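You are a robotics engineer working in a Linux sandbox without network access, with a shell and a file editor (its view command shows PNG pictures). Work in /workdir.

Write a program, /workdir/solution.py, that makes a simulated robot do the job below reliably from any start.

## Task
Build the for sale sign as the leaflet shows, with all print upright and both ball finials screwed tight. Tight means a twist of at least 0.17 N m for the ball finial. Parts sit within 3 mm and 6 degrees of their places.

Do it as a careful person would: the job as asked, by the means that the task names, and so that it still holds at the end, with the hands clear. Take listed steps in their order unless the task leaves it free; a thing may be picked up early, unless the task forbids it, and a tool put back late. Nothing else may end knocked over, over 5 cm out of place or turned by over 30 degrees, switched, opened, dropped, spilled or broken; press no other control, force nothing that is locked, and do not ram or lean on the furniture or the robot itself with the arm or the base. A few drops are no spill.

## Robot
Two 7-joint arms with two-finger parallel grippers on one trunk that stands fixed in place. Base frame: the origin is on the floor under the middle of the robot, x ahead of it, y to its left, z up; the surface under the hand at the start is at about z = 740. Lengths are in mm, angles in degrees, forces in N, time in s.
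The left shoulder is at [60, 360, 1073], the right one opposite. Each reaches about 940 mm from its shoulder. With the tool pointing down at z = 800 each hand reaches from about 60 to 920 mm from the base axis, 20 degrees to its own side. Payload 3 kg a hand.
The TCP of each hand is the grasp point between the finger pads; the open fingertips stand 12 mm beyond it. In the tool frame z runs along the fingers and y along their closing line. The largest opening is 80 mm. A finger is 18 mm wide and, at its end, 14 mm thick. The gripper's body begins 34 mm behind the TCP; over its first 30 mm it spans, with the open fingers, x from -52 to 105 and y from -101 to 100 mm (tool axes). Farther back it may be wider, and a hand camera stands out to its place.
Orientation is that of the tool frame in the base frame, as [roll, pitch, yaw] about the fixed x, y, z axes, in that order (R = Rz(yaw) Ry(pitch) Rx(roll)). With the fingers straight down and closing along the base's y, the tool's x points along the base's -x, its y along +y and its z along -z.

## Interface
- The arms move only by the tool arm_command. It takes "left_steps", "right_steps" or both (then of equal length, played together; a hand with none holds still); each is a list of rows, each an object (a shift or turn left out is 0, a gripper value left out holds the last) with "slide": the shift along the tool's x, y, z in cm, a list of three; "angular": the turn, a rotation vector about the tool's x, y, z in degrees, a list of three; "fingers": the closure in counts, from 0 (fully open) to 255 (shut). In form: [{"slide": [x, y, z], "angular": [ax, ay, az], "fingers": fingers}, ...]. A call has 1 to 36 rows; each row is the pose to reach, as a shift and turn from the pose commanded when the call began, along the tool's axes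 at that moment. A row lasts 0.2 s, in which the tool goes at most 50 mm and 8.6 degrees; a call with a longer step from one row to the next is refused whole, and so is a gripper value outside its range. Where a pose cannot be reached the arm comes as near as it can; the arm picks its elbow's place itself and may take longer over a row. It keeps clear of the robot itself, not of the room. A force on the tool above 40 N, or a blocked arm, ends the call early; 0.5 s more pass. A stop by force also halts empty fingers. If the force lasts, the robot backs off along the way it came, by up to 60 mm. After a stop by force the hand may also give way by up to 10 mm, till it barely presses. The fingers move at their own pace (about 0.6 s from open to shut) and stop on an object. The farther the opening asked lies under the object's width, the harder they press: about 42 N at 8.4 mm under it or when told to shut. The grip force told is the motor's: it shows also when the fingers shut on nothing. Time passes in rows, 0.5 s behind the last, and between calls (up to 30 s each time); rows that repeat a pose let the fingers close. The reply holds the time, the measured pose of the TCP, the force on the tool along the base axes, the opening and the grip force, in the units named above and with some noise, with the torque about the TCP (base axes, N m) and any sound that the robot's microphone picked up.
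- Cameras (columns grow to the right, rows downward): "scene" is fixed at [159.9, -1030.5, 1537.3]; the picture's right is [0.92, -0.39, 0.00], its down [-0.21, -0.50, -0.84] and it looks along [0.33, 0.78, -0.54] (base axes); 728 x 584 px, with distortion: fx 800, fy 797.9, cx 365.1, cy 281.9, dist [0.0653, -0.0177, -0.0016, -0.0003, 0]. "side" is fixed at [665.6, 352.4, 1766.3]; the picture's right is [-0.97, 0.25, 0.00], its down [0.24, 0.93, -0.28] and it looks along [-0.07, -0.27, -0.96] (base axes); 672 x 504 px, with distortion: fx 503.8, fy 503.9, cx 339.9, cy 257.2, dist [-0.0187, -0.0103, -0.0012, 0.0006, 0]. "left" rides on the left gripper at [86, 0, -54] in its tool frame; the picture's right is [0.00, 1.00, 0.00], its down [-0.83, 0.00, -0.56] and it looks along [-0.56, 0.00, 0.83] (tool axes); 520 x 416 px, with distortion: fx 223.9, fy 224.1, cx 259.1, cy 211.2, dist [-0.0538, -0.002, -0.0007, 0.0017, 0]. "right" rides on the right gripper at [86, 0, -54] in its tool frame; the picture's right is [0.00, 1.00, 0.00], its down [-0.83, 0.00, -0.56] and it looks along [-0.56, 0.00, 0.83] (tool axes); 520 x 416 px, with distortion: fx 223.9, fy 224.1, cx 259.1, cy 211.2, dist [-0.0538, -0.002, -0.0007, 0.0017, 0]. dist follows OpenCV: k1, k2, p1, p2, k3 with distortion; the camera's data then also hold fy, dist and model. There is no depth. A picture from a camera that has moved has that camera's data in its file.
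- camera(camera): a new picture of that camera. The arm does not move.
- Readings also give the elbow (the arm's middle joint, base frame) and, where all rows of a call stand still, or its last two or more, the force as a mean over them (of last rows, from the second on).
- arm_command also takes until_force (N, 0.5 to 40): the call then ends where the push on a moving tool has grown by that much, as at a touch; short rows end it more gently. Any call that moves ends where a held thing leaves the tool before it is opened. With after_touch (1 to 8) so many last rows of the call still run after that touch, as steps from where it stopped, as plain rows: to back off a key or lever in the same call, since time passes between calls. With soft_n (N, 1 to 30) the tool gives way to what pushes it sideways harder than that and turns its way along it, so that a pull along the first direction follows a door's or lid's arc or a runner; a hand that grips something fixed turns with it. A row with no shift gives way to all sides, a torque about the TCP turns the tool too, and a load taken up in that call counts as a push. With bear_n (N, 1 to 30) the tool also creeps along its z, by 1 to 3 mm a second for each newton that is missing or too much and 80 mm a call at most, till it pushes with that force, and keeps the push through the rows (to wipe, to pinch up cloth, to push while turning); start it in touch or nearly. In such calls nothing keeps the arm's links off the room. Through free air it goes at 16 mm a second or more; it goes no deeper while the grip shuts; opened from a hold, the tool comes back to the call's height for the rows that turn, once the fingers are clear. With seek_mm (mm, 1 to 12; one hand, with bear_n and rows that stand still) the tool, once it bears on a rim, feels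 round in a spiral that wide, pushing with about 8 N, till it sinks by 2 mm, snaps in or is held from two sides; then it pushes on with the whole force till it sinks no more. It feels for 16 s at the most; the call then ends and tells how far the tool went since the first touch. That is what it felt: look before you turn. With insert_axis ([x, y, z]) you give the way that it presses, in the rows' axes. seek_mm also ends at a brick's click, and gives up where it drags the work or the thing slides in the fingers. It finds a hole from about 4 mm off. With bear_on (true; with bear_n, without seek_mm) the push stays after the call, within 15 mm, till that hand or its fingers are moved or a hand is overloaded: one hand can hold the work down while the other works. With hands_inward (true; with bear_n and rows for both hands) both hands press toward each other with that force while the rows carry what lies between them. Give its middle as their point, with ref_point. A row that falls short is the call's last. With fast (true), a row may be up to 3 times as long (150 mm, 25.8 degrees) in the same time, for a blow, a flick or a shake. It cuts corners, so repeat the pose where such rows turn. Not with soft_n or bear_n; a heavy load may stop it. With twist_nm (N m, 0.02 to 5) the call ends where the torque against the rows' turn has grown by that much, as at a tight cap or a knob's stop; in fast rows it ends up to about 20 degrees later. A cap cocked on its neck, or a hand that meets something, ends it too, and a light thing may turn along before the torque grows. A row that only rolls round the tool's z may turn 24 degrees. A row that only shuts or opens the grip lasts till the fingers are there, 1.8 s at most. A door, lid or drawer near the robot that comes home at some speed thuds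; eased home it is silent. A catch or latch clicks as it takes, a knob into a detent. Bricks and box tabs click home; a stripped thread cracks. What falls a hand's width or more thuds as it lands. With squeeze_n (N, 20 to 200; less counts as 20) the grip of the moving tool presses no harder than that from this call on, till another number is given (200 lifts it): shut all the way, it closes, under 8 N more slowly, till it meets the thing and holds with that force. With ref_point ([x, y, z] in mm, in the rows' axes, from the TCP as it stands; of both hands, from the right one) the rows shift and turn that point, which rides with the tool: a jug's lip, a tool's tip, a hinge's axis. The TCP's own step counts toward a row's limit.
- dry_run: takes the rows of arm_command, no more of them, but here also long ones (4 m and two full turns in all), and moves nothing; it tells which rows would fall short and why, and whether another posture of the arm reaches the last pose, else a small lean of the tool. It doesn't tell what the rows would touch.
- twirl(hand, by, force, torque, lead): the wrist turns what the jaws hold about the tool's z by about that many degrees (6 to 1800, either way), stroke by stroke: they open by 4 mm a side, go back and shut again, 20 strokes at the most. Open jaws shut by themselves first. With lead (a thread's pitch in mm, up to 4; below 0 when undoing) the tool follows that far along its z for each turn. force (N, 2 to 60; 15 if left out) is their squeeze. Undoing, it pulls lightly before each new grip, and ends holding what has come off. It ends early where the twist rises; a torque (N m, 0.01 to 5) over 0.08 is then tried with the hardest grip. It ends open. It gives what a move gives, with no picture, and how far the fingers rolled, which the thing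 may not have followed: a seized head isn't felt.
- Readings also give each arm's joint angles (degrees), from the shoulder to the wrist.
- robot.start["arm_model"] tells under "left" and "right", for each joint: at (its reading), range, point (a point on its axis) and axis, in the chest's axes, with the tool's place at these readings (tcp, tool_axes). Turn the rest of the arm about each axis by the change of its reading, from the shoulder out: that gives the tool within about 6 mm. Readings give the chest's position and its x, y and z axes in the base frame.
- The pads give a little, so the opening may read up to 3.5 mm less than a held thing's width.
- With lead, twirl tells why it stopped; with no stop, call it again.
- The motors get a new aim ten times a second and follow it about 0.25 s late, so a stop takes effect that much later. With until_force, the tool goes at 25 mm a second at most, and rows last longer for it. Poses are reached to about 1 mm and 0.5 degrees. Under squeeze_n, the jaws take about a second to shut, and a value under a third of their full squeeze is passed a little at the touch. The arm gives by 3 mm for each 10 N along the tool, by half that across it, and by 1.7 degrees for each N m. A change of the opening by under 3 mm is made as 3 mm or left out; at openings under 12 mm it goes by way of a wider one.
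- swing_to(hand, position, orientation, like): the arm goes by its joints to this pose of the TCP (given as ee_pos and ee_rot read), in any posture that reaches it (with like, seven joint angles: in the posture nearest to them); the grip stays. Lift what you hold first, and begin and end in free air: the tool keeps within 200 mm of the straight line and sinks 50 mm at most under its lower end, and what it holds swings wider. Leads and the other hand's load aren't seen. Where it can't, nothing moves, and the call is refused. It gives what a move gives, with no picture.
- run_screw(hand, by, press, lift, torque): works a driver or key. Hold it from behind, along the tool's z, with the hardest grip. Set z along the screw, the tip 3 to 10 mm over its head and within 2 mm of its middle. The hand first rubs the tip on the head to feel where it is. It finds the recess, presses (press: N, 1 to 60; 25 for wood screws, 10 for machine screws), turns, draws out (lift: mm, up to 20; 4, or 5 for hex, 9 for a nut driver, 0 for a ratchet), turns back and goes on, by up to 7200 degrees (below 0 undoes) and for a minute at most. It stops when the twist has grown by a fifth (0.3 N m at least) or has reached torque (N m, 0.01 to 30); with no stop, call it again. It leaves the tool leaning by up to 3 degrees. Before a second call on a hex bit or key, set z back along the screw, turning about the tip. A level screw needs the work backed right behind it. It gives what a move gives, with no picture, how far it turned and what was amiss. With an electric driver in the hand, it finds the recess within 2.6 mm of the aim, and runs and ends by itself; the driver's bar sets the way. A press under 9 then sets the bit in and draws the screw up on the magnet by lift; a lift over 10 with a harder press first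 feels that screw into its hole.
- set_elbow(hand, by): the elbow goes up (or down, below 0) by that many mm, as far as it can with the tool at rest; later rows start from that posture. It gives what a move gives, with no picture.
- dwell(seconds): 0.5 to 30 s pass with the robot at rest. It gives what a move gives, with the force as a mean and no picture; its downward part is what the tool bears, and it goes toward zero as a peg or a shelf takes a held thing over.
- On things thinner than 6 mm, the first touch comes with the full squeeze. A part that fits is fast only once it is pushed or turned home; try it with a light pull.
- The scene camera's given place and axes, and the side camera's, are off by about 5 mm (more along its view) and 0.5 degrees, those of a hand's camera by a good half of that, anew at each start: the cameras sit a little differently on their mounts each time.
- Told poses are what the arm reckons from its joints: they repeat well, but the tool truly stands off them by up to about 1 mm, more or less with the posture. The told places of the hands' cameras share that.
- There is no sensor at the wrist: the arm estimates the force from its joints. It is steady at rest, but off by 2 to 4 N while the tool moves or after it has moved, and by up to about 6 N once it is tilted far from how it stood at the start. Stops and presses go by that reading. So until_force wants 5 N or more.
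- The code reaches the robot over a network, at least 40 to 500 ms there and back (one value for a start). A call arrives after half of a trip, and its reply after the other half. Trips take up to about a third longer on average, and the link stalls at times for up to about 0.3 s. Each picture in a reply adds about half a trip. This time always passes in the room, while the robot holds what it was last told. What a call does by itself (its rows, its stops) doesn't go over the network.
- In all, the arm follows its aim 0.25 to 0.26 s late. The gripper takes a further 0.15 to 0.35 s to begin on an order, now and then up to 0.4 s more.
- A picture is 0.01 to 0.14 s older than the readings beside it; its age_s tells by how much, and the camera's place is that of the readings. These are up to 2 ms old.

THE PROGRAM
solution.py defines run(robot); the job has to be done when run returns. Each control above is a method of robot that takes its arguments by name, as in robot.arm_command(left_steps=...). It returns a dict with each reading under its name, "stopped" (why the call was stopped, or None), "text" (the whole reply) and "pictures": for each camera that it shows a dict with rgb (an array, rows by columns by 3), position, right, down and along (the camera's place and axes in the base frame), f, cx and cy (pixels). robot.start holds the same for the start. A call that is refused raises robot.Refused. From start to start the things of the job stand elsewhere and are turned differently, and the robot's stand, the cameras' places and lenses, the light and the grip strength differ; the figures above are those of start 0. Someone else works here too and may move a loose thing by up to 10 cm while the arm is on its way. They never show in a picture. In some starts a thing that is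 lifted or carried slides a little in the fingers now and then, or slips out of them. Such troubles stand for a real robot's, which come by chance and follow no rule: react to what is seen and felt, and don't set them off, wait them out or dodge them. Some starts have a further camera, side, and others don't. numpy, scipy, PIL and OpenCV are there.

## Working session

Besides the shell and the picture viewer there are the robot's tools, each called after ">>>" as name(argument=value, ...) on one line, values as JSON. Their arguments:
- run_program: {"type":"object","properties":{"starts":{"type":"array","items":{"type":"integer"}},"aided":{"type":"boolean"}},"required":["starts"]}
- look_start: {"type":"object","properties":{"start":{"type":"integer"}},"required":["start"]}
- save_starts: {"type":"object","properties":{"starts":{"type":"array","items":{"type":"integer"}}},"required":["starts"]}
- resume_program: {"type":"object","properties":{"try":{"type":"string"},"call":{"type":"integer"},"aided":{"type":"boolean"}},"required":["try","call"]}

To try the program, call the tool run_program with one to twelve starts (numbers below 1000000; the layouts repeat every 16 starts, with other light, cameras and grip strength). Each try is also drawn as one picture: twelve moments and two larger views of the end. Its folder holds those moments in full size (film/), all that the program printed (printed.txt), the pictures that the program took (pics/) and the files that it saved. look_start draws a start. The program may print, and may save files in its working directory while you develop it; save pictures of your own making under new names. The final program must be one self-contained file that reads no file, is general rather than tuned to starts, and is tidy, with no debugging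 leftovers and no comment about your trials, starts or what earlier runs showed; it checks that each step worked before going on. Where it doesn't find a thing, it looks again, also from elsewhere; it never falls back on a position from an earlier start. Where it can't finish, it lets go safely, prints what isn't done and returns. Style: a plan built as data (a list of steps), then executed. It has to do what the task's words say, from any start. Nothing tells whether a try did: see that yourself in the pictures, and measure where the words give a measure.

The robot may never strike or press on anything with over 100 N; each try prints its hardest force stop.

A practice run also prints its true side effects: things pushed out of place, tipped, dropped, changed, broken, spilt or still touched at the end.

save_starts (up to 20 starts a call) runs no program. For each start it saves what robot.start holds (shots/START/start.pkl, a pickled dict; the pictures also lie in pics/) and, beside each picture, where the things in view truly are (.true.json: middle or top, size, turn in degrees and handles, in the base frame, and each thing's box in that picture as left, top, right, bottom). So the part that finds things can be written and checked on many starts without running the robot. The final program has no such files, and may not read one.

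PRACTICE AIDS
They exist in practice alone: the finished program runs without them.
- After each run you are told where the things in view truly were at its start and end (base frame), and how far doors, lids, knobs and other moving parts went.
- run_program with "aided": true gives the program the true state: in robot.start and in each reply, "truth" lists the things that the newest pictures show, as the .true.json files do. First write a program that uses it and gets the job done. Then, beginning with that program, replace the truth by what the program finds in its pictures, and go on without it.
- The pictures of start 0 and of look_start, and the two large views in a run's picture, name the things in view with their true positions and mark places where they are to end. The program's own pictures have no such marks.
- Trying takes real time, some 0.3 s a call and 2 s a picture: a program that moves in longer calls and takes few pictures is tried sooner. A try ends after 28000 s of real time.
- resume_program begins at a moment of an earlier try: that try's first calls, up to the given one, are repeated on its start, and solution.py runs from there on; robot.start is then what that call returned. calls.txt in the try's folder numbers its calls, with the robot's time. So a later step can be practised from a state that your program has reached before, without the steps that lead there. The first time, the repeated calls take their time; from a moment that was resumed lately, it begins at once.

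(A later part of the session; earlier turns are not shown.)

```bash
cd /workdir; wc -l src/*.py; cat dev/build.sh; cat dev/ed.py; tail -30 tmp/o1.txt | cut -c1-200
```

```text
   110 src/a_head.py
    82 src/b_kin.py
   254 src/c_parts.py
   713 src/d_planner.py
   133 src/e_views.py
   364 src/f_finding.py
   262 src/f_scene.py
   135 src/g_arm.py
   717 src/h_builder.py
  2770 total
#!/bin/bash
# build.sh [dev files...]
cd /workdir; cat src/*.py > solution.py; for f in "$@"; do cat dev/$f >> solution.py; done; python3 -m py_compile solution.py; wc -l solution.py
def sub(f,a,b):
    f=f if '/' in f else next(p for p in __import__('glob').glob('/workdir/src/*.py') if p.split('/')[-1].startswith(f))
    s=open(f).read();assert s.count(a)==1,(s.count(a),f,a);open(f,'w').write(s.replace(a,b))
def between(f,a,b,new):
    "replace from the start of a up to (not including) b"
    f=f if '/' in f else next(p for p in __import__('glob').glob('/workdir/src/*.py') if p.split('/')[-1].startswith(f))
    s=open(f).read();assert s.count(a)==1,(s.count(a),f,a);i=s.index(a);j=s.index(b,i+1) if b else len(s);open(f,'w').write(s[:i]+new+s[j:])
green tile s [0, 0, 0, 0, 0, 0, 0, 0, 0, 0, 0, 0, 2, 2]
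holder s [49, 51, 56, 57, 62, 64, 68, 68, 78, 78, 78, 79]
holder t [27, 36]
orange tile h [2]
orange tile s [10, 10, 24, 24, 28, 29, 30, 30, 31, 32, 32, 33]
pack h [61]
pack s [6, 6, 7, 8, 11, 29, 30, 32, 33, 34, 34, 34, 34, 35, 35, 35, 36, 45, 51, 59]
pack t [8, 10, 11, 12, 13, 13, 14, 18]
panel s [18, 19, 19, 20, 21, 21, 22, 23, 25, 26, 30, 31]
plate s [5, 6, 7, 7, 10, 10, 10, 10, 10, 11, 12, 12]
post h [2, 15]
post s [4, 5, 7, 7, 7, 7, 8, 8, 9, 9, 9, 9, 9, 9, 9, 9, 9, 9, 10, 11, 12, 12, 13, 15, 16]
rail s [55, 55, 58, 59, 63, 66, 68, 69, 70, 71, 84, 87]
strip h [11, 13, 13, 15, 15, 17]
strip s [7, 7, 7, 7, 8, 9, 9, 10, 10, 10, 11, 11]
teal tile h [10, 30]
teal tile s [1, 1, 4, 4, 5, 5, 5, 5, 5, 5, 6, 6, 6, 9]
```

```bash
cd /workdir; cat src/h_builder.py
```

```text
# ---------------------------------------------------------------- getting about and looking

PARK = (330, 600, TRANSIT)
ASIDE = (470, 360, TRANSIT)
# Poses for looking over the table, for the left arm: x, y, z, yaw and lean.
SURVEY = [(440, 420, 1110, 0, 0), (660, 430, 1110, 0, 0), (660, 170, 1110, 0, 0), (440, 100, 1110, 0, 0),
          (720, 110, 1100, 180, -25), (770, 380, 1100, 180, -25)]
SECOND_SURVEY = [(480, 300, 1080, 0, -30), (540, 20, 1080, 0, -30), (620, 60, 1080, 180, -10), (830, 240, 1090, 180, -35),
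                 (620, 440, 1080, 180, -10)]


def points_of(kind, at):
    return carry(at @ kind.boxes[0], np.vstack([CORNERS, CORNERS / 2]))


class Crew:
    """The two arms, with what they hold and what they know. Takes them about and has them look."""

    def __init__(self, robot):
        self.robot, self.arms = robot, {side: Arm(robot, side) for side in ("left", "right")}
        self.scene = Scene({side: inv(arm.at) @ told_pose(robot.start["pictures"][side]) for side, arm in self.arms.items()})
        self.planner = Planner({side: arm.chain for side, arm in self.arms.items()}, self.scene.things)
        self.tones = {}                 # how the table last looked to each camera
        self.lost = {}                  # the parts that have to be looked for, and where each was last
        self.held = self.hold = None    # the part in a hand, and the Choice with which it is held

    def holding(self):
        """The arm that holds a part; the part's pose is brought up to date."""
        if self.held:
            arm = self.arms[self.hold.side]
            self.held.pose = arm.at @ inv(self.hold.grip)
            return arm

    def lose(self, part):
        self.lost[part], part.pose, part.fitted, part.steps = part.pose, None, False, ()
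        if part is self.held:
            self.held = self.hold = None

    def widest(self, part, tool, openings):
        """The first of these openings at which the fingers touch nothing."""
        gaps = clearance(tool @ hand_boxes(np.minimum(openings, 80))[:, :6], self.planner.obstacles(part)[1:])
        return min(80, next((opening for opening, gap in zip(openings, gaps) if gap > 2), openings[-1]))

    def let_go(self):
        arm, part, width = self.holding(), self.held, self.hold.width
        self.held = self.hold = None
        arm.grip(self.widest(part, arm.at, width + np.array([14, 9, FINGER_ROOM])))
        arm.lift(50, until_force=20)

    # ---- getting about

    def rise(self, arm):
        """Takes a hand straight up out of the work."""
        if arm.aim[2, 3] > TRANSIT - 25:
            return
        other, way = self.arms[other_side(arm.side)], pose(np.linspace(0, TRANSIT - arm.at[2, 3], 6)[:, None, None] * UP) @ arm.boxes()
        if other.at[2, 3] > arm.at[2, 3] and not other.width and clearance(way, other.boxes(), 30.0).min() < 25:
            self.park(other)
        load = self.held.boxes() if arm is self.holding() else NO_BOXES
        height = max(self.planner.sky() - bounds(np.concatenate([arm.hand(), load]))[0][:, 2].min(), 0)
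        hover = moved(arm.aim, height * UP)
        if len(load):
            snug = clearance(load[None], self.planner.obstacles(self.held)[1:])[0] < 0
            if not arm.lift(height if snug else min(height, 25), until_force=15):
                part = self.held
                self.let_go()
                self.lose(part)
                raise Trouble(f"the {part.name} is caught")
        arm.follow(line(arm.aim, hover) + line(hover, self.planner.perches(arm.side, hover[None])[0]))

    def park(self, arm):
        """Takes an arm to its own side, with a part no farther than the table goes; tells whether it got there."""
        home = pose(arm.own(*(ASIDE if arm.width else PARK)), pointing(arm.own(0, 45, 0)[1]))
        if apart(arm.at, home)[0] < 20:
            return True
        self.rise(arm)
        return arm.swing(home) or arm.draw_back() and arm.swing(home)

    def use(self, side):
        """One arm, with the other out of its way."""
        arm, other = self.arms[side], self.arms[other_side(side)]
        if not (self.park(other) or self.park(arm) and self.park(other)):
            raise Hitch("the arms are in each other's way")
        return arm

    def travel(self, arm, reach):
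        self.rise(arm)
        if not (arm.swing(reach.perch, reach.joints) or self.park(arm) and arm.swing(reach.perch, reach.joints)):
            self.planner.shunned.append(reach.tool)
            raise Hitch(f"the {arm.side} arm cannot swing to its place")

    # ---- looking

    def look(self, arm):
        self.holding()
        picture = self.robot.camera(camera=arm.side)["pictures"][arm.side]
        blinds = np.concatenate([arm.hand()[:6], [arm.at @ PALM], self.arms[other_side(arm.side)].boxes()])
        view = View(picture, arm.side, arm.at, self.scene.mounts, blinds, self.scene.boxes(), self.tones.get(arm.side))
        self.tones[arm.side] = view.table_tone
        compare(self, arm, blinds)  #DEV
        return view

    def free_sides(self):
        return [side for side in ("right", "left") if not self.held or side != self.hold.side]

    def tour(self, stations):
        """Views from high over the table."""
        views = []
        for side in self.free_sides():
            arm = self.use(side)
            self.rise(arm)
            arm.grip(80)
            views += [self.look(arm) for x, y, z, yaw, lean in stations if arm.swing(pose(arm.own(x, y, z), pointing(yaw, lean)))]
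        return views

    def visit(self, arm, lookout):
        """Takes an open hand to a lookout; tells whether it got there."""
        self.rise(arm)
        if arm.opening < 75:
            arm.grip(80)
        return arm.swing(lookout.perch, lookout.joints) and arm.follow(line(arm.aim, lookout.hover) + line(lookout.hover, lookout.tool, 25))

    def circle(self, points, distance, *seen, sides=None):
        """Views of some points from above and from several sides. The things `seen` are those looked at."""
        blinds = self.scene.boxes(*seen)
        plans = [(side, list(itertools.islice(self.planner.lookouts(side, points, distance, 55, blinds), 3)))
                 for side in sides or self.free_sides()]
        views = []
        for side, lookouts in sorted(plans, key=lambda plan: sum(lookout.cost - 40 for lookout in plan[1])):
            if len(views) < 3:
                views += [self.look(self.arms[side]) for lookout in lookouts if self.visit(self.use(side), lookout)]
        return views

    def close_views(self, part, at):
        return self.circle(points_of(part.kind, at), 170 + part.kind.size.max() / 3, part)

    def survey(self):
        """Finds all things, and how the cameras sit on the hands."""
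        scene = self.scene
        for stations in (SURVEY, SURVEY + SECOND_SURVEY, SURVEY + SECOND_SURVEY):
            for thing in scene.things:
                thing.pose = None
            views, missing = self.tour(stations), ["base"]
            if "base" not in scene.survey(views, "base", "leaflet"):
                for side in self.arms:
                    views += self.circle(points_of(scene.base.kind, scene.base.pose), 380, scene.base, sides=[side])
                missing = scene.survey(views, "rack", "stand", *LOOSE) if scene.calibrate(views) else missing
            log('SURVEY missing',missing,{k:(m[:3,3].round(1),rotvec(m[:3,:3]).round(2).tolist()) for k,m in scene.mounts.items()})  #DEV
            if not missing:
                self.planner.clutter = clutter_in(views, scene.boxes())
                scene.note_backdrops(views)
                return
        raise Lost("not found: " + ", ".join(missing))

    def measure(self, part, rough):
        """Takes a close look at a part that is about at a pose; tells whether it is there."""
        scene, views = self.scene, self.close_views(part, rough)
        for step, seat in scene.seats(part):
            if misfit(part.kind, rough, seat)[0] < 25:
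                if scene.seated(part, [view for view in views if scene.anchor(view, seat @ part.kind.boxes)], seat):
                    part.pose, part.fitted, part.steps = seat, True, (step,)
                    return True
        last = self.lost.get(part, rough)
        part.pose = scene.identify(part, views, rough, last) if views else None
        if part.pose is None:
            return False
        if part.holder and not np.less(misfit(part.kind, part.pose, last), (8, 10)).all():
            part.holder = None
        return True

    def expect(self, part, rough):
        """Finds a part again that has just been moved to about a pose."""
        if not self.measure(part, rough):
            part.pose = rough
            self.lose(part)
            raise Trouble(f"the {part.name} has not stayed where it was put")

    def take_stock(self):
        """Looks over the table anew, and hunts for the parts that are not where they were."""
        scene, views = self.scene, []
        for stations in (SURVEY, SECOND_SURVEY, SURVEY):
            views = views[-12:] + self.tour(stations)
            missing = [holder for holder in scene.named("base", "rack", "stand")
                       if not scene.follow(holder, views) and len(scene.group(holder)) > 1]
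            for part in scene.parts():
                if part is not self.held and not scene.shows(part, views) and not scene.shows(part, self.close_views(part, part.pose)):
                    self.lose(part)
            for part, last in list(self.lost.items()):
                below = [seat for _, seat in scene.seats(part) if np.linalg.norm((seat - last)[:2, 3]) < 70]
                if any(self.measure(part, rough) for rough in below + scene.traces(part, views, last)):
                    del self.lost[part]
            missing += self.lost
            if not missing:
                return
        raise Lost("not found: " + ", ".join(thing.name for thing in missing))

    def watch(self, later, dip):
        """Has the free hand watch the held part, which is going to move to a pose. Returns the arms that see it."""
        arm, part = self.holding(), self.held
        observer = self.arms[other_side(arm.side)]
        there = later @ self.hold.grip
        postures = arm.chain.solve(there[None], arm.joints[None])[0][0], arm.joints
        busy = np.concatenate([link_boxes(arm.chain, joints) for joints in postures]
                              + [between(there, moved(arm.at, 60 * UP), share) @ hand_boxes(60) for share in (0, 0.3, 0.6, 1)])
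        points = points_of(part.kind, part.pose @ pose((0, 0, -8), np.diag((1, 1, min(1, 70 / part.kind.size[2])))))
        blinds = np.concatenate([self.scene.boxes(part, *self.scene.named("rod")), arm.boxes()])
        for distance in 150 + part.kind.size.max() / 2.5, 330:
            lookouts = self.planner.lookouts(observer.side, points, distance, dip + distance // 300 * 15, blinds, busy, arm.at[:3, 1])
            for lookout in itertools.islice(lookouts, 4):
                log('   lookout',round(lookout.cost,1),carry(inv(arm.at),carry(lookout.tool,LENS)))  #DEV
                if self.visit(observer, lookout):
                    return [observer, arm]
        self.park(observer)
        return [arm]

    def gauge(self, watchers, at_sign=False):
        """Measures how the held part sits between the fingers."""
        arm, part, before = self.holding(), self.held, self.hold.grip
        views = [self.look(watcher) for watcher in watchers]
        if at_sign and not self.scene.align(views, part.boxes()):
            self.planner.shunned += [watcher.at for watcher in watchers]
            raise Trouble("the sign is not where it was")
        match = self.scene.in_hand(part, views, arm.at, self.hold.width)
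        if match.score() < SEEN:
            self.planner.shunned += [watcher.at for watcher in watchers]
            raise Trouble(f"the {part.name} is not seen between the fingers")
        d = inv(arm.at) @ match.pose @ self.hold.grip  #DEV
        log('   gauge',d[:3,3],rotvec(d[:3,:3]),'s',round(match.score(),2),round(match.agreement,2),round(match.support,2))  #DEV
        part.pose, self.hold = match.pose, self.hold._replace(grip=inv(match.pose) @ arm.at)
        if max(apart(before, self.hold.grip)) > 7:
            raise Hitch(f"the {part.name} has slid between the fingers")

    def confirm(self, part, place, views):
        """Makes sure that a part sits at a place of the sign; if the views leave a doubt, by a close look."""
        scene = self.scene
        part.pose = scene.base.pose @ place
        if scene.seated(part, views, part.pose):
            return True
        views = [view for view in self.close_views(part, part.pose) if scene.anchor(view, part.boxes())]
        return scene.seated(part, views, part.pose)


# ---------------------------------------------------------------- doing the work

SNUG, TIGHT = 0.12, 0.18    # N m
MOST_TROUBLES = 8       # in one step of the plan
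MOST_MOVES = 24
# Where to try for a hole, off the place at which it is seen: along the part, across it, and its two ends across in opposite ways.
NUDGES = [(0, 0, 0), (0, 0, 0), (0, 0.7, 0), (0, -0.7, 0), (0.7, 0, 0), (-0.7, 0, 0), (0, 0, 0.65), (0, 0, -0.65),
          (0.6, 0.7, 0), (-0.6, -0.7, 0), (0.6, -0.7, 0), (-0.6, 0.7, 0), (0, 1.3, 0), (0, -1.3, 0), (1.4, 0, 0), (-1.4, 0, 0)]


def nudges(kind):
    return [flat(x, y, 0, 0 if kind.round else min(np.degrees(2 * ends / kind.size[0]), 2)) for x, y, ends in NUDGES]


class Builder(Crew):
    """Carries out the plan, looking before and after each move of a part."""

    def __init__(self, robot):
        super().__init__(robot)
        self.site = None        # where the base still has to go
        self.awkward = []       # parts that are to be set within easy reach as soon as that can be done

    # ---- picking and placing

    def take(self, part, choice):
        """Picks a part up."""
        arm, reach = self.use(choice.side), choice.reach
        log('TAKE',part.name,choice.side,round(choice.cost),'w',choice.width,choice.grip[:3,3],'z',choice.grip[:3,2],'tilt',round(np.degrees(np.arccos(-reach.tool[2,2].clip(-1,1)))))  #DEV
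        self.travel(arm, reach)
        self.planner.shunned.append(reach.tool)
        way = unit(UP - reach.tool[2, 1] * reach.tool[:3, 1])
        above = moved(reach.tool, 60 * way)
        arm.grip(self.widest(part, above, [80, 60, 40, choice.width + 8]))
        views = [self.look(arm)]
        arm.go(max(reach.hover, moved(above, 20 * UP), key=lambda at: at[2, 3]))
        arm.ease_to(above)
        shift = self.scene.sighted(part, views + [self.look(arm)], reach.tool)
        if shift is None:
            self.lose(part)
            raise Trouble(f"the {part.name} is not where it was")
        tool = shift @ reach.tool
        arm.grip(self.widest(part, tool, choice.width + np.array([24, 16, 10, FINGER_ROOM])))
        arm.ease_to(moved(tool, 20 * way))
        skimming = np.ptp(carry(inv(tool) @ part.boxes()[0], CORNERS)[:, 2]) < 9
< truncated lines 289-400 >
...    log('   sink','left',round(left,1),'height',round(height,1))  #DEV
            if left < 2.2:
                return True
            if step.feel:
                arm.seek()
            else:
                arm.go(self.above(place @ nudge, height + left + 1.5), 1.5, until_force=10)
        return False

    def insert(self, reach, step):
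        """Puts the held part into its seat and lets go of it."""
        part, arm, place = self.held, self.holding(), inv(self.scene.base.pose) @ reach.part
        watchers = self.present(reach, step.depth + 14)
        self.gauge(watchers, True)
        self.headroom(place, step)
        arm.ease_to(self.above(place, step.depth + 7))
        self.gauge(watchers, True)
        if not (self.enter(place, step, watchers) and self.sink(place, step)):
            self.planner.shunned.append(reach.tool)
            raise Trouble(f"the {part.name} does not go in")
        self.let_go()
        part.pose = self.scene.base.pose @ place
        views = [self.look(watcher) for watcher in watchers]
        self.scene.align(views, part.boxes())
        self.park(watchers[0])
        if not self.confirm(part, place, views):
            self.lose(part)
            raise Trouble(f"the {part.name} does not sit in its seat")
        part.fitted, part.steps = True, (step,)

    # ---- getting at parts that cannot be picked as they lie

    def pull(self, choice, shift):
        """Pinches what lies between the widely opened fingers, slides it and lets go."""
        arm, reach, opening = self.use(choice.side), choice.reach, choice.width + FINGER_ROOM
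        log('PULL',shift)  #DEV
        self.travel(arm, reach)
        arm.go(reach.hover, opening=opening)
        arm.ease_to(moved(reach.tool, 20 * UP))
        if arm.go(reach.tool, 3, until_force=8):
            arm.grip(0)
            arm.go(moved(reach.tool, shift), 6, until_force=12)
            arm.grip(opening)
        arm.lift(30, 10)

    def fetch(self, part, choice, shift):
        """Slides a lying round part nearer."""
        self.pull(choice, shift)
        self.expect(part, moved(part.pose, shift))

    def tow(self, part, choice, shift):
        """Slides the rack or the stand nearer in which a part is kept."""
        self.pull(choice, shift)
        shift_along(self.scene.things, part.holder, moved(part.holder.pose, shift))
        self.take_stock()

    def touch_down(self, arm, choice, tool):
        """Brings the fingertips down till they touch what lies under a pose; tells whether they do so about there."""
        self.planner.shunned.append(choice.reach.tool)
        arm.go(choice.reach.hover, opening=choice.width + FINGER_ROOM)
        arm.ease_to(moved(tool, 12 * UP))
        return not arm.lift(-20, 1.5, until_force=5.5) and arm.at[2, 3] < tool[2, 3] + 7

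    def drag(self, part, choice, slide):
        """Slides a lying part by bearing on it with the fingertips."""
        arm, start = self.use(choice.side), choice.reach.tool
        motion = slid(part, slide.shift * (1, 1, 0), slide.angle) @ inv(part.pose)
        log('DRAG',part.name,choice.side,round(choice.cost),part.middle(),slide.shift,round(slide.angle),'tilt',round(np.degrees(np.arccos(-start[2,2].clip(-1,1)))))  #DEV
        self.travel(arm, choice.reach)
        if self.touch_down(arm, choice, start):
            arm.follow([arm.aim] * 2 + line(arm.aim, motion @ arm.aim, 3), bear_n=8, insert_axis=(-arm.aim[2, :3]).tolist())
        short = (motion @ start - arm.at)[:3, 3] * (1, 1, 0)
        arm.lift(30, 10)
        self.expect(part, slid(part, slide.shift - short, slide.angle))

    def tip_up(self, board, wall, choice):
        """Stands a flat board up against a side of the base."""
        arm, base = self.use(choice.side), self.scene.base
        log('TIP',choice.side,round(choice.cost))  #DEV
        self.travel(arm, choice.reach)
        arm.go(choice.reach.hover, opening=80)
        wall, rot = inv(base.pose) @ wall, choice.reach.tool[:3, :3]
        if not self.scene.align([self.look(arm)], board.boxes()):
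            raise Trouble("the base is not where it was")
        wall = base.pose @ wall
        path = pose(tipping(board, wall)[:, :3, 3], rot)
        if self.touch_down(arm, choice, path[0]):
            path[:, 2, 3] += arm.at[2, 3] + 0.6 - path[0, 2, 3]
            arm.follow(line(arm.aim, path[1], 4) + list(path[2:]))
        arm.lift(8, 2)
        arm.lift(30, 10)
        upright = spun(90 * wall[:3, 1]) @ board.pose[:3, :3]
        self.expect(board, board.kind.resting(upright, *(path[-1, :2, 3] + 14 * wall[:2, 0])))

    def coax(self, part):
        """Does one thing toward getting a part where it can be picked, if anything can be done; tells whether it did."""
        planner = self.planner
        means = [(planner.fetch, self.fetch), (planner.wall_by, self.tip_up), (planner.drag, self.drag)]
        if part.holder:
            means = [(planner.tow, self.tow)] if planner.ease(part) > AWKWARD else []
        for plan, act in means:
            if way := plan(part):
                act(part, *way)
                return True
        return False

    # ---- making room

    def clear(self, part):
        """Brings an awkward part nearer or to the open table, if it can be got at now; tells whether it did."""
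        planner = self.planner
        at, keep_free = (planner.base.pose, NO_BOXES) if self.site is None else (self.site, planner.sweep(self.site))
        bearable = AWKWARD if self.site is None and planner.spare("post") else 3 * AWKWARD
        starts = [start for start in planner.choices(part, [site_of(part)]) if start.reach.cost < bearable]
        ways = list(planner.relays(part, starts, *planner.outlook(part, at), keep_free, 2 * REGRIP_COST)) if starts else []
        if ways:
            start, move = min(ways, key=lambda way: way[0].cost + way[1].cost)
            self.take(part, start)
            self.set_down(move.reach)
            self.awkward.remove(part)
            return True
        pull = planner.fetch(part)
        if pull and pull[0].cost < 30:
            self.fetch(part, *pull)
            return True
        return self.site is None and not planner.spare("post") and planner.ease(part) == np.inf and self.coax(part)

    def haul(self):
        """Slides the base to its site by the two rods."""
        base, arms, hauls = self.scene.base, list(self.arms.values()), self.planner.hauls(self.site)
        if not hauls:
            self.site = None
            return
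        log('HAUL')  #DEV
        for arm in arms:
            self.park(arm)
        for arm in arms:
            self.travel(arm, hauls[arm.side])
        grips = [inv(base.pose) @ hauls[arm.side].tool for arm in arms]
        if not self.scene.align([self.look(arm) for arm in arms], base.boxes()):
            raise Trouble("the base is not where it was")
        start, shares = base.pose, np.linspace(0, 1, 37)[1:]
        together(arms, [[between(arm.aim, hauls[arm.side].hover, share) for share in shares[3::4]] for arm in arms], 40)
        if together(arms, [[between(arm.aim, start @ grip, share) for share in shares[2::3]] for arm, grip in zip(arms, grips)]):
            for arm in arms:
                arm.grip(0)
        for stage in shares.reshape(-1, 4):
            if not all(arm.pinches(8) for arm in arms):
                break
            together(arms, [[between(start, self.site, share) @ grip for share in stage] for grip in grips])
            at = between(*(arm.at @ inv(grip) for arm, grip in zip(arms, grips)), 0.5)
            shift_along(self.scene.things, base, flat(*at[:2, 3], TABLE, yaw_of(at)))
        for arm in arms:
            arm.grip(40)
        together(arms, [[moved(arm.aim, 150 * share * UP) for share in shares[3::4]] for arm in arms])
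        if not self.scene.follow(base, self.circle(points_of(base.kind, base.pose), 380, *self.planner.sign())):
            raise Trouble("the base is not where it was slid")
        if np.less(apart(base.pose, self.site), (10, 4)).all():
            self.site = None

    def review(self):
        """Notes which loose parts lie in the base's way or will be hemmed in."""
        planner = self.planner
        self.awkward = planner.hemmed_in(planner.base.pose if self.site is None else self.site)
        if self.site is not None:
            self.awkward += [part for part in planner.loose() if part not in self.awkward
                             and clearance(part.boxes()[None], planner.sweep(self.site), 20.0)[0] < 15]
        log('AWKWARD',[p.name for p in self.awkward])  #DEV

    def make_room(self, step):
        """Does one thing that makes room for the steps to come, if any is due; tells whether it did."""
        if self.held:
            if self.held.name == step.part and self.site is None:
                return False
            self.put_away()
            return True
        self.awkward = [part for part in self.awkward if not part.fitted and (part.name != step.part or self.site is not None)]
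        if any(self.clear(part) for part in list(self.awkward)):
            return True
        if self.site is not None:
            self.haul()
            return True
        return False

    def put_away(self):
        move = self.planner.put_away(self.held, self.hold)
        if not move:
            raise Lost(f"there is no place for the {self.held.name}")
        self.set_down(move.reach)

    # ---- the steps of the plan

    def fit(self, step):
        """Takes a part one stage nearer to its seat."""
        planner, seat = self.planner, self.planner.seat(step)
        if not self.held:
            routes = [(part, choice) for part in planner.spare(step.part) if (choice := planner.route(part, seat))]
            if routes:
                return self.take(*min(routes, key=lambda route: route[1].cost))
            if any(self.coax(part) for part in planner.spare(step.part)):
                return
            self.lose(planner.spare(step.part)[0])
            raise Trouble(f"no arm has a way to bring the {step.part}")
        self.holding()
        move = planner.onward(self.held, self.hold, seat)
        log('MOVE',move and (move.goal,round(move.cost),round(np.degrees(np.arccos(-move.reach.tool[2,2].clip(-1,1)))),move.taker and (move.taker.grip[:3,3],move.taker.grip[:3,2],move.taker.width)))  #DEV
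        if not move:
            self.put_away()
        elif move.goal == "seat":
            self.insert(move.reach, step)
        elif move.goal == "hand":
            self.hand_over(move.reach, move.taker)
        else:
            self.set_down(move.reach)

    def screw(self, step):
        """Turns a finial down its rod till it is tight."""
        part = next(thing for thing in self.scene.things if PLAN[PLAN.index(step) - 1] in thing.steps)
        side, reach = self.planner.upright_reach(part, part.pose, 14)
        arm, set_on = self.use(side), part.pose
        self.travel(arm, reach)
        arm.go(reach.hover, opening=45)
        arm.ease_to(reach.tool)
        snug = any(arm.twirl(1800, SNUG) for _ in range(6) if arm.at[2, 3] > reach.tool[2, 3] - 14)
        log('   screwed',snug,(arm.at-reach.tool)[:3,3])  #DEV
        if snug:
            if not any(arm.twirl(120, TIGHT) for _ in range(3)):
                print(f"The fingers slip on the {part.name} before its twist is felt to reach {TIGHT} N m.")
            for _ in range(2):
                arm.wring(pose(arm.at[:3, 3], reach.tool[:3, :3]))
        arm.grip(45)
        arm.lift(45, 10)
        if not (snug and self.confirm(part, pose(step.seat), [])):
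            part.pose = set_on
            raise Trouble(f"the {part.name} does not go down its rod")
        part.steps += (step,)

    def inspect(self):
        """Looks the finished sign over; a part that has not stayed in its seat is to be fitted anew."""
        base = self.scene.base
        views = self.circle(carry(base.pose, frame(300, 100, 60)), 330, *self.planner.sign())
        views = [view for view in views if self.scene.anchor(view, base.boxes())]
        for part in self.scene.parts():
            if not self.confirm(part, inv(base.pose) @ part.pose, views):
                self.lose(part)
        if self.lost:
            raise Trouble("a part has not stayed in its seat")

    def advance(self, step):
        if step is None:
            self.inspect()
        elif isinstance(step, Screw):
            self.screw(step)
        elif not self.make_room(step):
            self.fit(step)

    def recover(self):
        """Gets the hands out of the work after a surprise, and learns anew how things stand."""
        for _ in range(3):
            try:
                arm = self.holding()
                if arm and not arm.width:
                    self.lose(self.held)
                for arm in sorted(self.arms.values(), key=lambda arm: bool(arm.width)):
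                    self.park(arm)
                self.take_stock()
                return self.review()
            except Trouble as trouble:
                log('TROUBLE again',trouble)  #DEV
        raise Lost("the table cannot be looked over")

    def build(self):
        """Works through the plan, and last of all looks the sign over."""
        self.survey()
        site = Siting(self.planner).best()
        self.site = None if site is self.scene.base.pose else site
        log('SITE',(site-self.scene.base.pose)[:2,3],wrapped(yaw_of(site)-yaw_of(self.scene.base.pose)))  #DEV
        self.review()
        moves, troubles, reason = Counter(), Counter(), "a step makes no headway"
        while True:
            step = next(iter(pending(self.scene.things)), None)
            moves[step] += 1
            try:
                self.advance(step)
                if step is None:
                    return
            except Hitch as hitch:
                log('HITCH',hitch)  #DEV
                reason = hitch
            except Trouble as trouble:
                log('TROUBLE',trouble)  #DEV
                reason = trouble
                troubles[step] += 1
                self.recover()
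            if troubles[step] > MOST_TROUBLES or moves[step] > MOST_MOVES:
                raise Lost(str(reason))

    def finish(self):
        """Lays down what is still held and takes the hands away."""
        for _ in range(4):
            with contextlib.suppress(Trouble, Lost):
                if self.held and self.holding().width:
                    self.put_away()
        for arm in self.arms.values():
            with contextlib.suppress(Trouble):
                self.park(arm)


def run(robot):
    robot = Spy(robot)  #DEV
    builder = Builder(robot)
    robot.builder = builder  #DEV
    try:
        builder.build()
    except (Trouble, Lost) as reason:
        left = [f"{type(step).__name__.lower()} {step.part}" for step in pending(builder.scene.things)]
        print(f"Stopped: {reason}. Not done: {', '.join(left) or 'the last check'}.")
    builder.finish()
```

```bash
cd /workdir; sed -n 286,402p src/h_builder.py
```

```text
        arm.grip(self.widest(part, tool, choice.width + np.array([24, 16, 10, FINGER_ROOM])))
        arm.ease_to(moved(tool, 20 * way))
        skimming = np.ptp(carry(inv(tool) @ part.boxes()[0], CORNERS)[:, 2]) < 9
        arm.go(moved(tool, -3 * skimming * way), 3, until_force=6 if skimming else 8)
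        grasped = (arm.at - tool)[:3, 3] @ way < 2.5
        if grasped:
            arm.grip(0)
            grasped = arm.pinches(choice.width)
        if not grasped:
            arm.grip(self.widest(part, tool, choice.width + np.array([16, 10, FINGER_ROOM])))
            arm.go(moved(arm.aim, 40 * way), until_force=20)
            self.lose(part)
            raise Trouble(f"the fingers have missed the {part.name}")
        self.planner.shunned.pop()
        part.grips.append(choice.grip)
        arm.width, part.holder = choice.width, None
        self.held, self.hold = part, choice._replace(cost=0.0, grip=choice.grip @ pose((inv(tool) @ arm.at)[:3, 3] * (1, 0, 1)))
        self.rise(arm)

    def present(self, reach, height):
        """Brings the held part to a height over its place, with the other hand watching. Returns the arms that see it."""
        arm = self.use(self.hold.side)
        self.travel(arm, reach)
        over = moved(reach.part, height * UP) @ self.hold.grip
        high, later = max(moved(reach.hover, 25 * UP), over, key=lambda at: at[2, 3]), reach.tool @ inv(self.hold.grip)
        arm.go(high)
        if not arm.go(over, until_force=10):
            arm.lift(25)
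        watchers = self.watch(later, 30)
        if watchers == [arm]:
            arm.go(moved(high, 30 * UP), until_force=10)
            watchers = self.watch(later, 20)
        return watchers

    def set_down(self, reach):
        """Sets the held part on the table."""
        part, arm = self.held, self.holding()
        self.gauge(self.present(reach, 25))
        arm.ease_to(moved(reach.part, 10 * UP) @ self.hold.grip)
        arm.lift(-16, 2, until_force=5)
        self.let_go()
        self.expect(part, reach.part)

    def hand_over(self, reach, choice):
        """Gives the held part to the other hand."""
        part, giver, taker = self.held, self.use(self.hold.side), self.arms[choice.side]
        self.travel(giver, reach)
        self.gauge(self.watch(reach.part, 15))
        tool = part.pose @ choice.grip
        if room_between(self.hold, [choice])[0] < 0.5 or apart(tool, choice.reach.tool)[1] > 15:
            return
        back = tool @ pose((0, 0, -STAND_OFF))
        self.travel(taker, choice.reach._replace(perch=back, tool=reach.tool))
        self.planner.shunned.append(reach.tool)
        taker.grip(min(choice.width + 14, 80))
        taker.go(tool @ pose((0, 0, -70)), 20)
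        grasped = taker.go(tool, until_force=8)
        if grasped:
            taker.grip(0)
        if not (grasped and taker.pinches(choice.width)):
            taker.grip(min(choice.width + 14, 80))
            taker.go(back, 15)
            raise Trouble(f"the {taker.side} hand has missed the {part.name}")
        self.planner.shunned.pop()
        width, self.hold, taker.width = self.hold.width, choice._replace(cost=0.0), choice.width
        giver.grip(min(width + 14, 80))
        giver.go(giver.aim @ pose((0, 0, -60)), until_force=14)
        giver.go(giver.aim @ pose((0, 0, 60 - STAND_OFF)), 20)
        taker.follow([taker.aim])

    def above(self, place, height):
        """The tool's pose at which the held part is at some height over a place of the sign."""
        return moved(self.scene.base.pose @ place, height * UP) @ self.hold.grip

    def headroom(self, place, step):
        """How far above its place the hand has to let go of the held part."""
        site = Site((self.scene.base.pose @ place)[None], np.zeros(1), step.slide)
        cost, tools = self.planner.hand_room(self.held, grips_in([self.hold]), site, -1.5)
        if np.isinf(cost + self.planner.stretch(self.hold.side, tools)).all():
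            raise Hitch(f"the hand cannot take the {step.part} to its seat")
        return (tools[0, 0] - self.above(place, 0))[2, 3]

    def enter(self, place, step, watchers):
        """Gets the foot of the held part into the mouth of its seat; tells whether that worked."""
        arm, part = self.holding(), self.held

        def inside():
            foot = carry(inv(self.scene.base.pose @ place) @ part.pose, frame(*part.kind.size[:2], 0))
            log('   poke',nudge[:2,3],round(yaw_of(nudge),1),'foot',foot.mean(0)-(0,0,step.depth),round(foot[:,2].max()-step.depth,1))  #DEV
            return foot[:, 2].max() < step.depth - 1.6
        for nudge in nudges(part.kind):
            self.headroom(place, step)
            arm.land(self.above(place @ nudge, step.depth + 2.5))
            arm.lift(-7.5, 1.2, until_force=5)
            self.holding()
            if step.feel and not inside():
                arm.seek()
            self.gauge(watchers, True)
            if inside():
                return True
            poked = arm.at
            caught = not arm.lift(7, 2, until_force=12)
            if caught:
                return arm.go(poked, 2)
        return False

    def sink(self, place, step):
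        """Lowers the held part from the mouth as far as the hand can follow; tells whether that worked."""
        arm, height = self.holding(), self.headroom(place, step)
        end = self.above(place, height)[2, 3]
        for nudge in nudges(self.held.kind)[1:9]:
            if arm.at[2, 3] < end + 12 or arm.lift(end + 8 - arm.at[2, 3], until_force=7):
                arm.lift(end - arm.at[2, 3] - 3 * (height < 0.1), 2, until_force=6)
            left = arm.at[2, 3] - end
            log('   sink','left',round(left,1),'height',round(height,1))  #DEV
            if left < 2.2:
                return True
```

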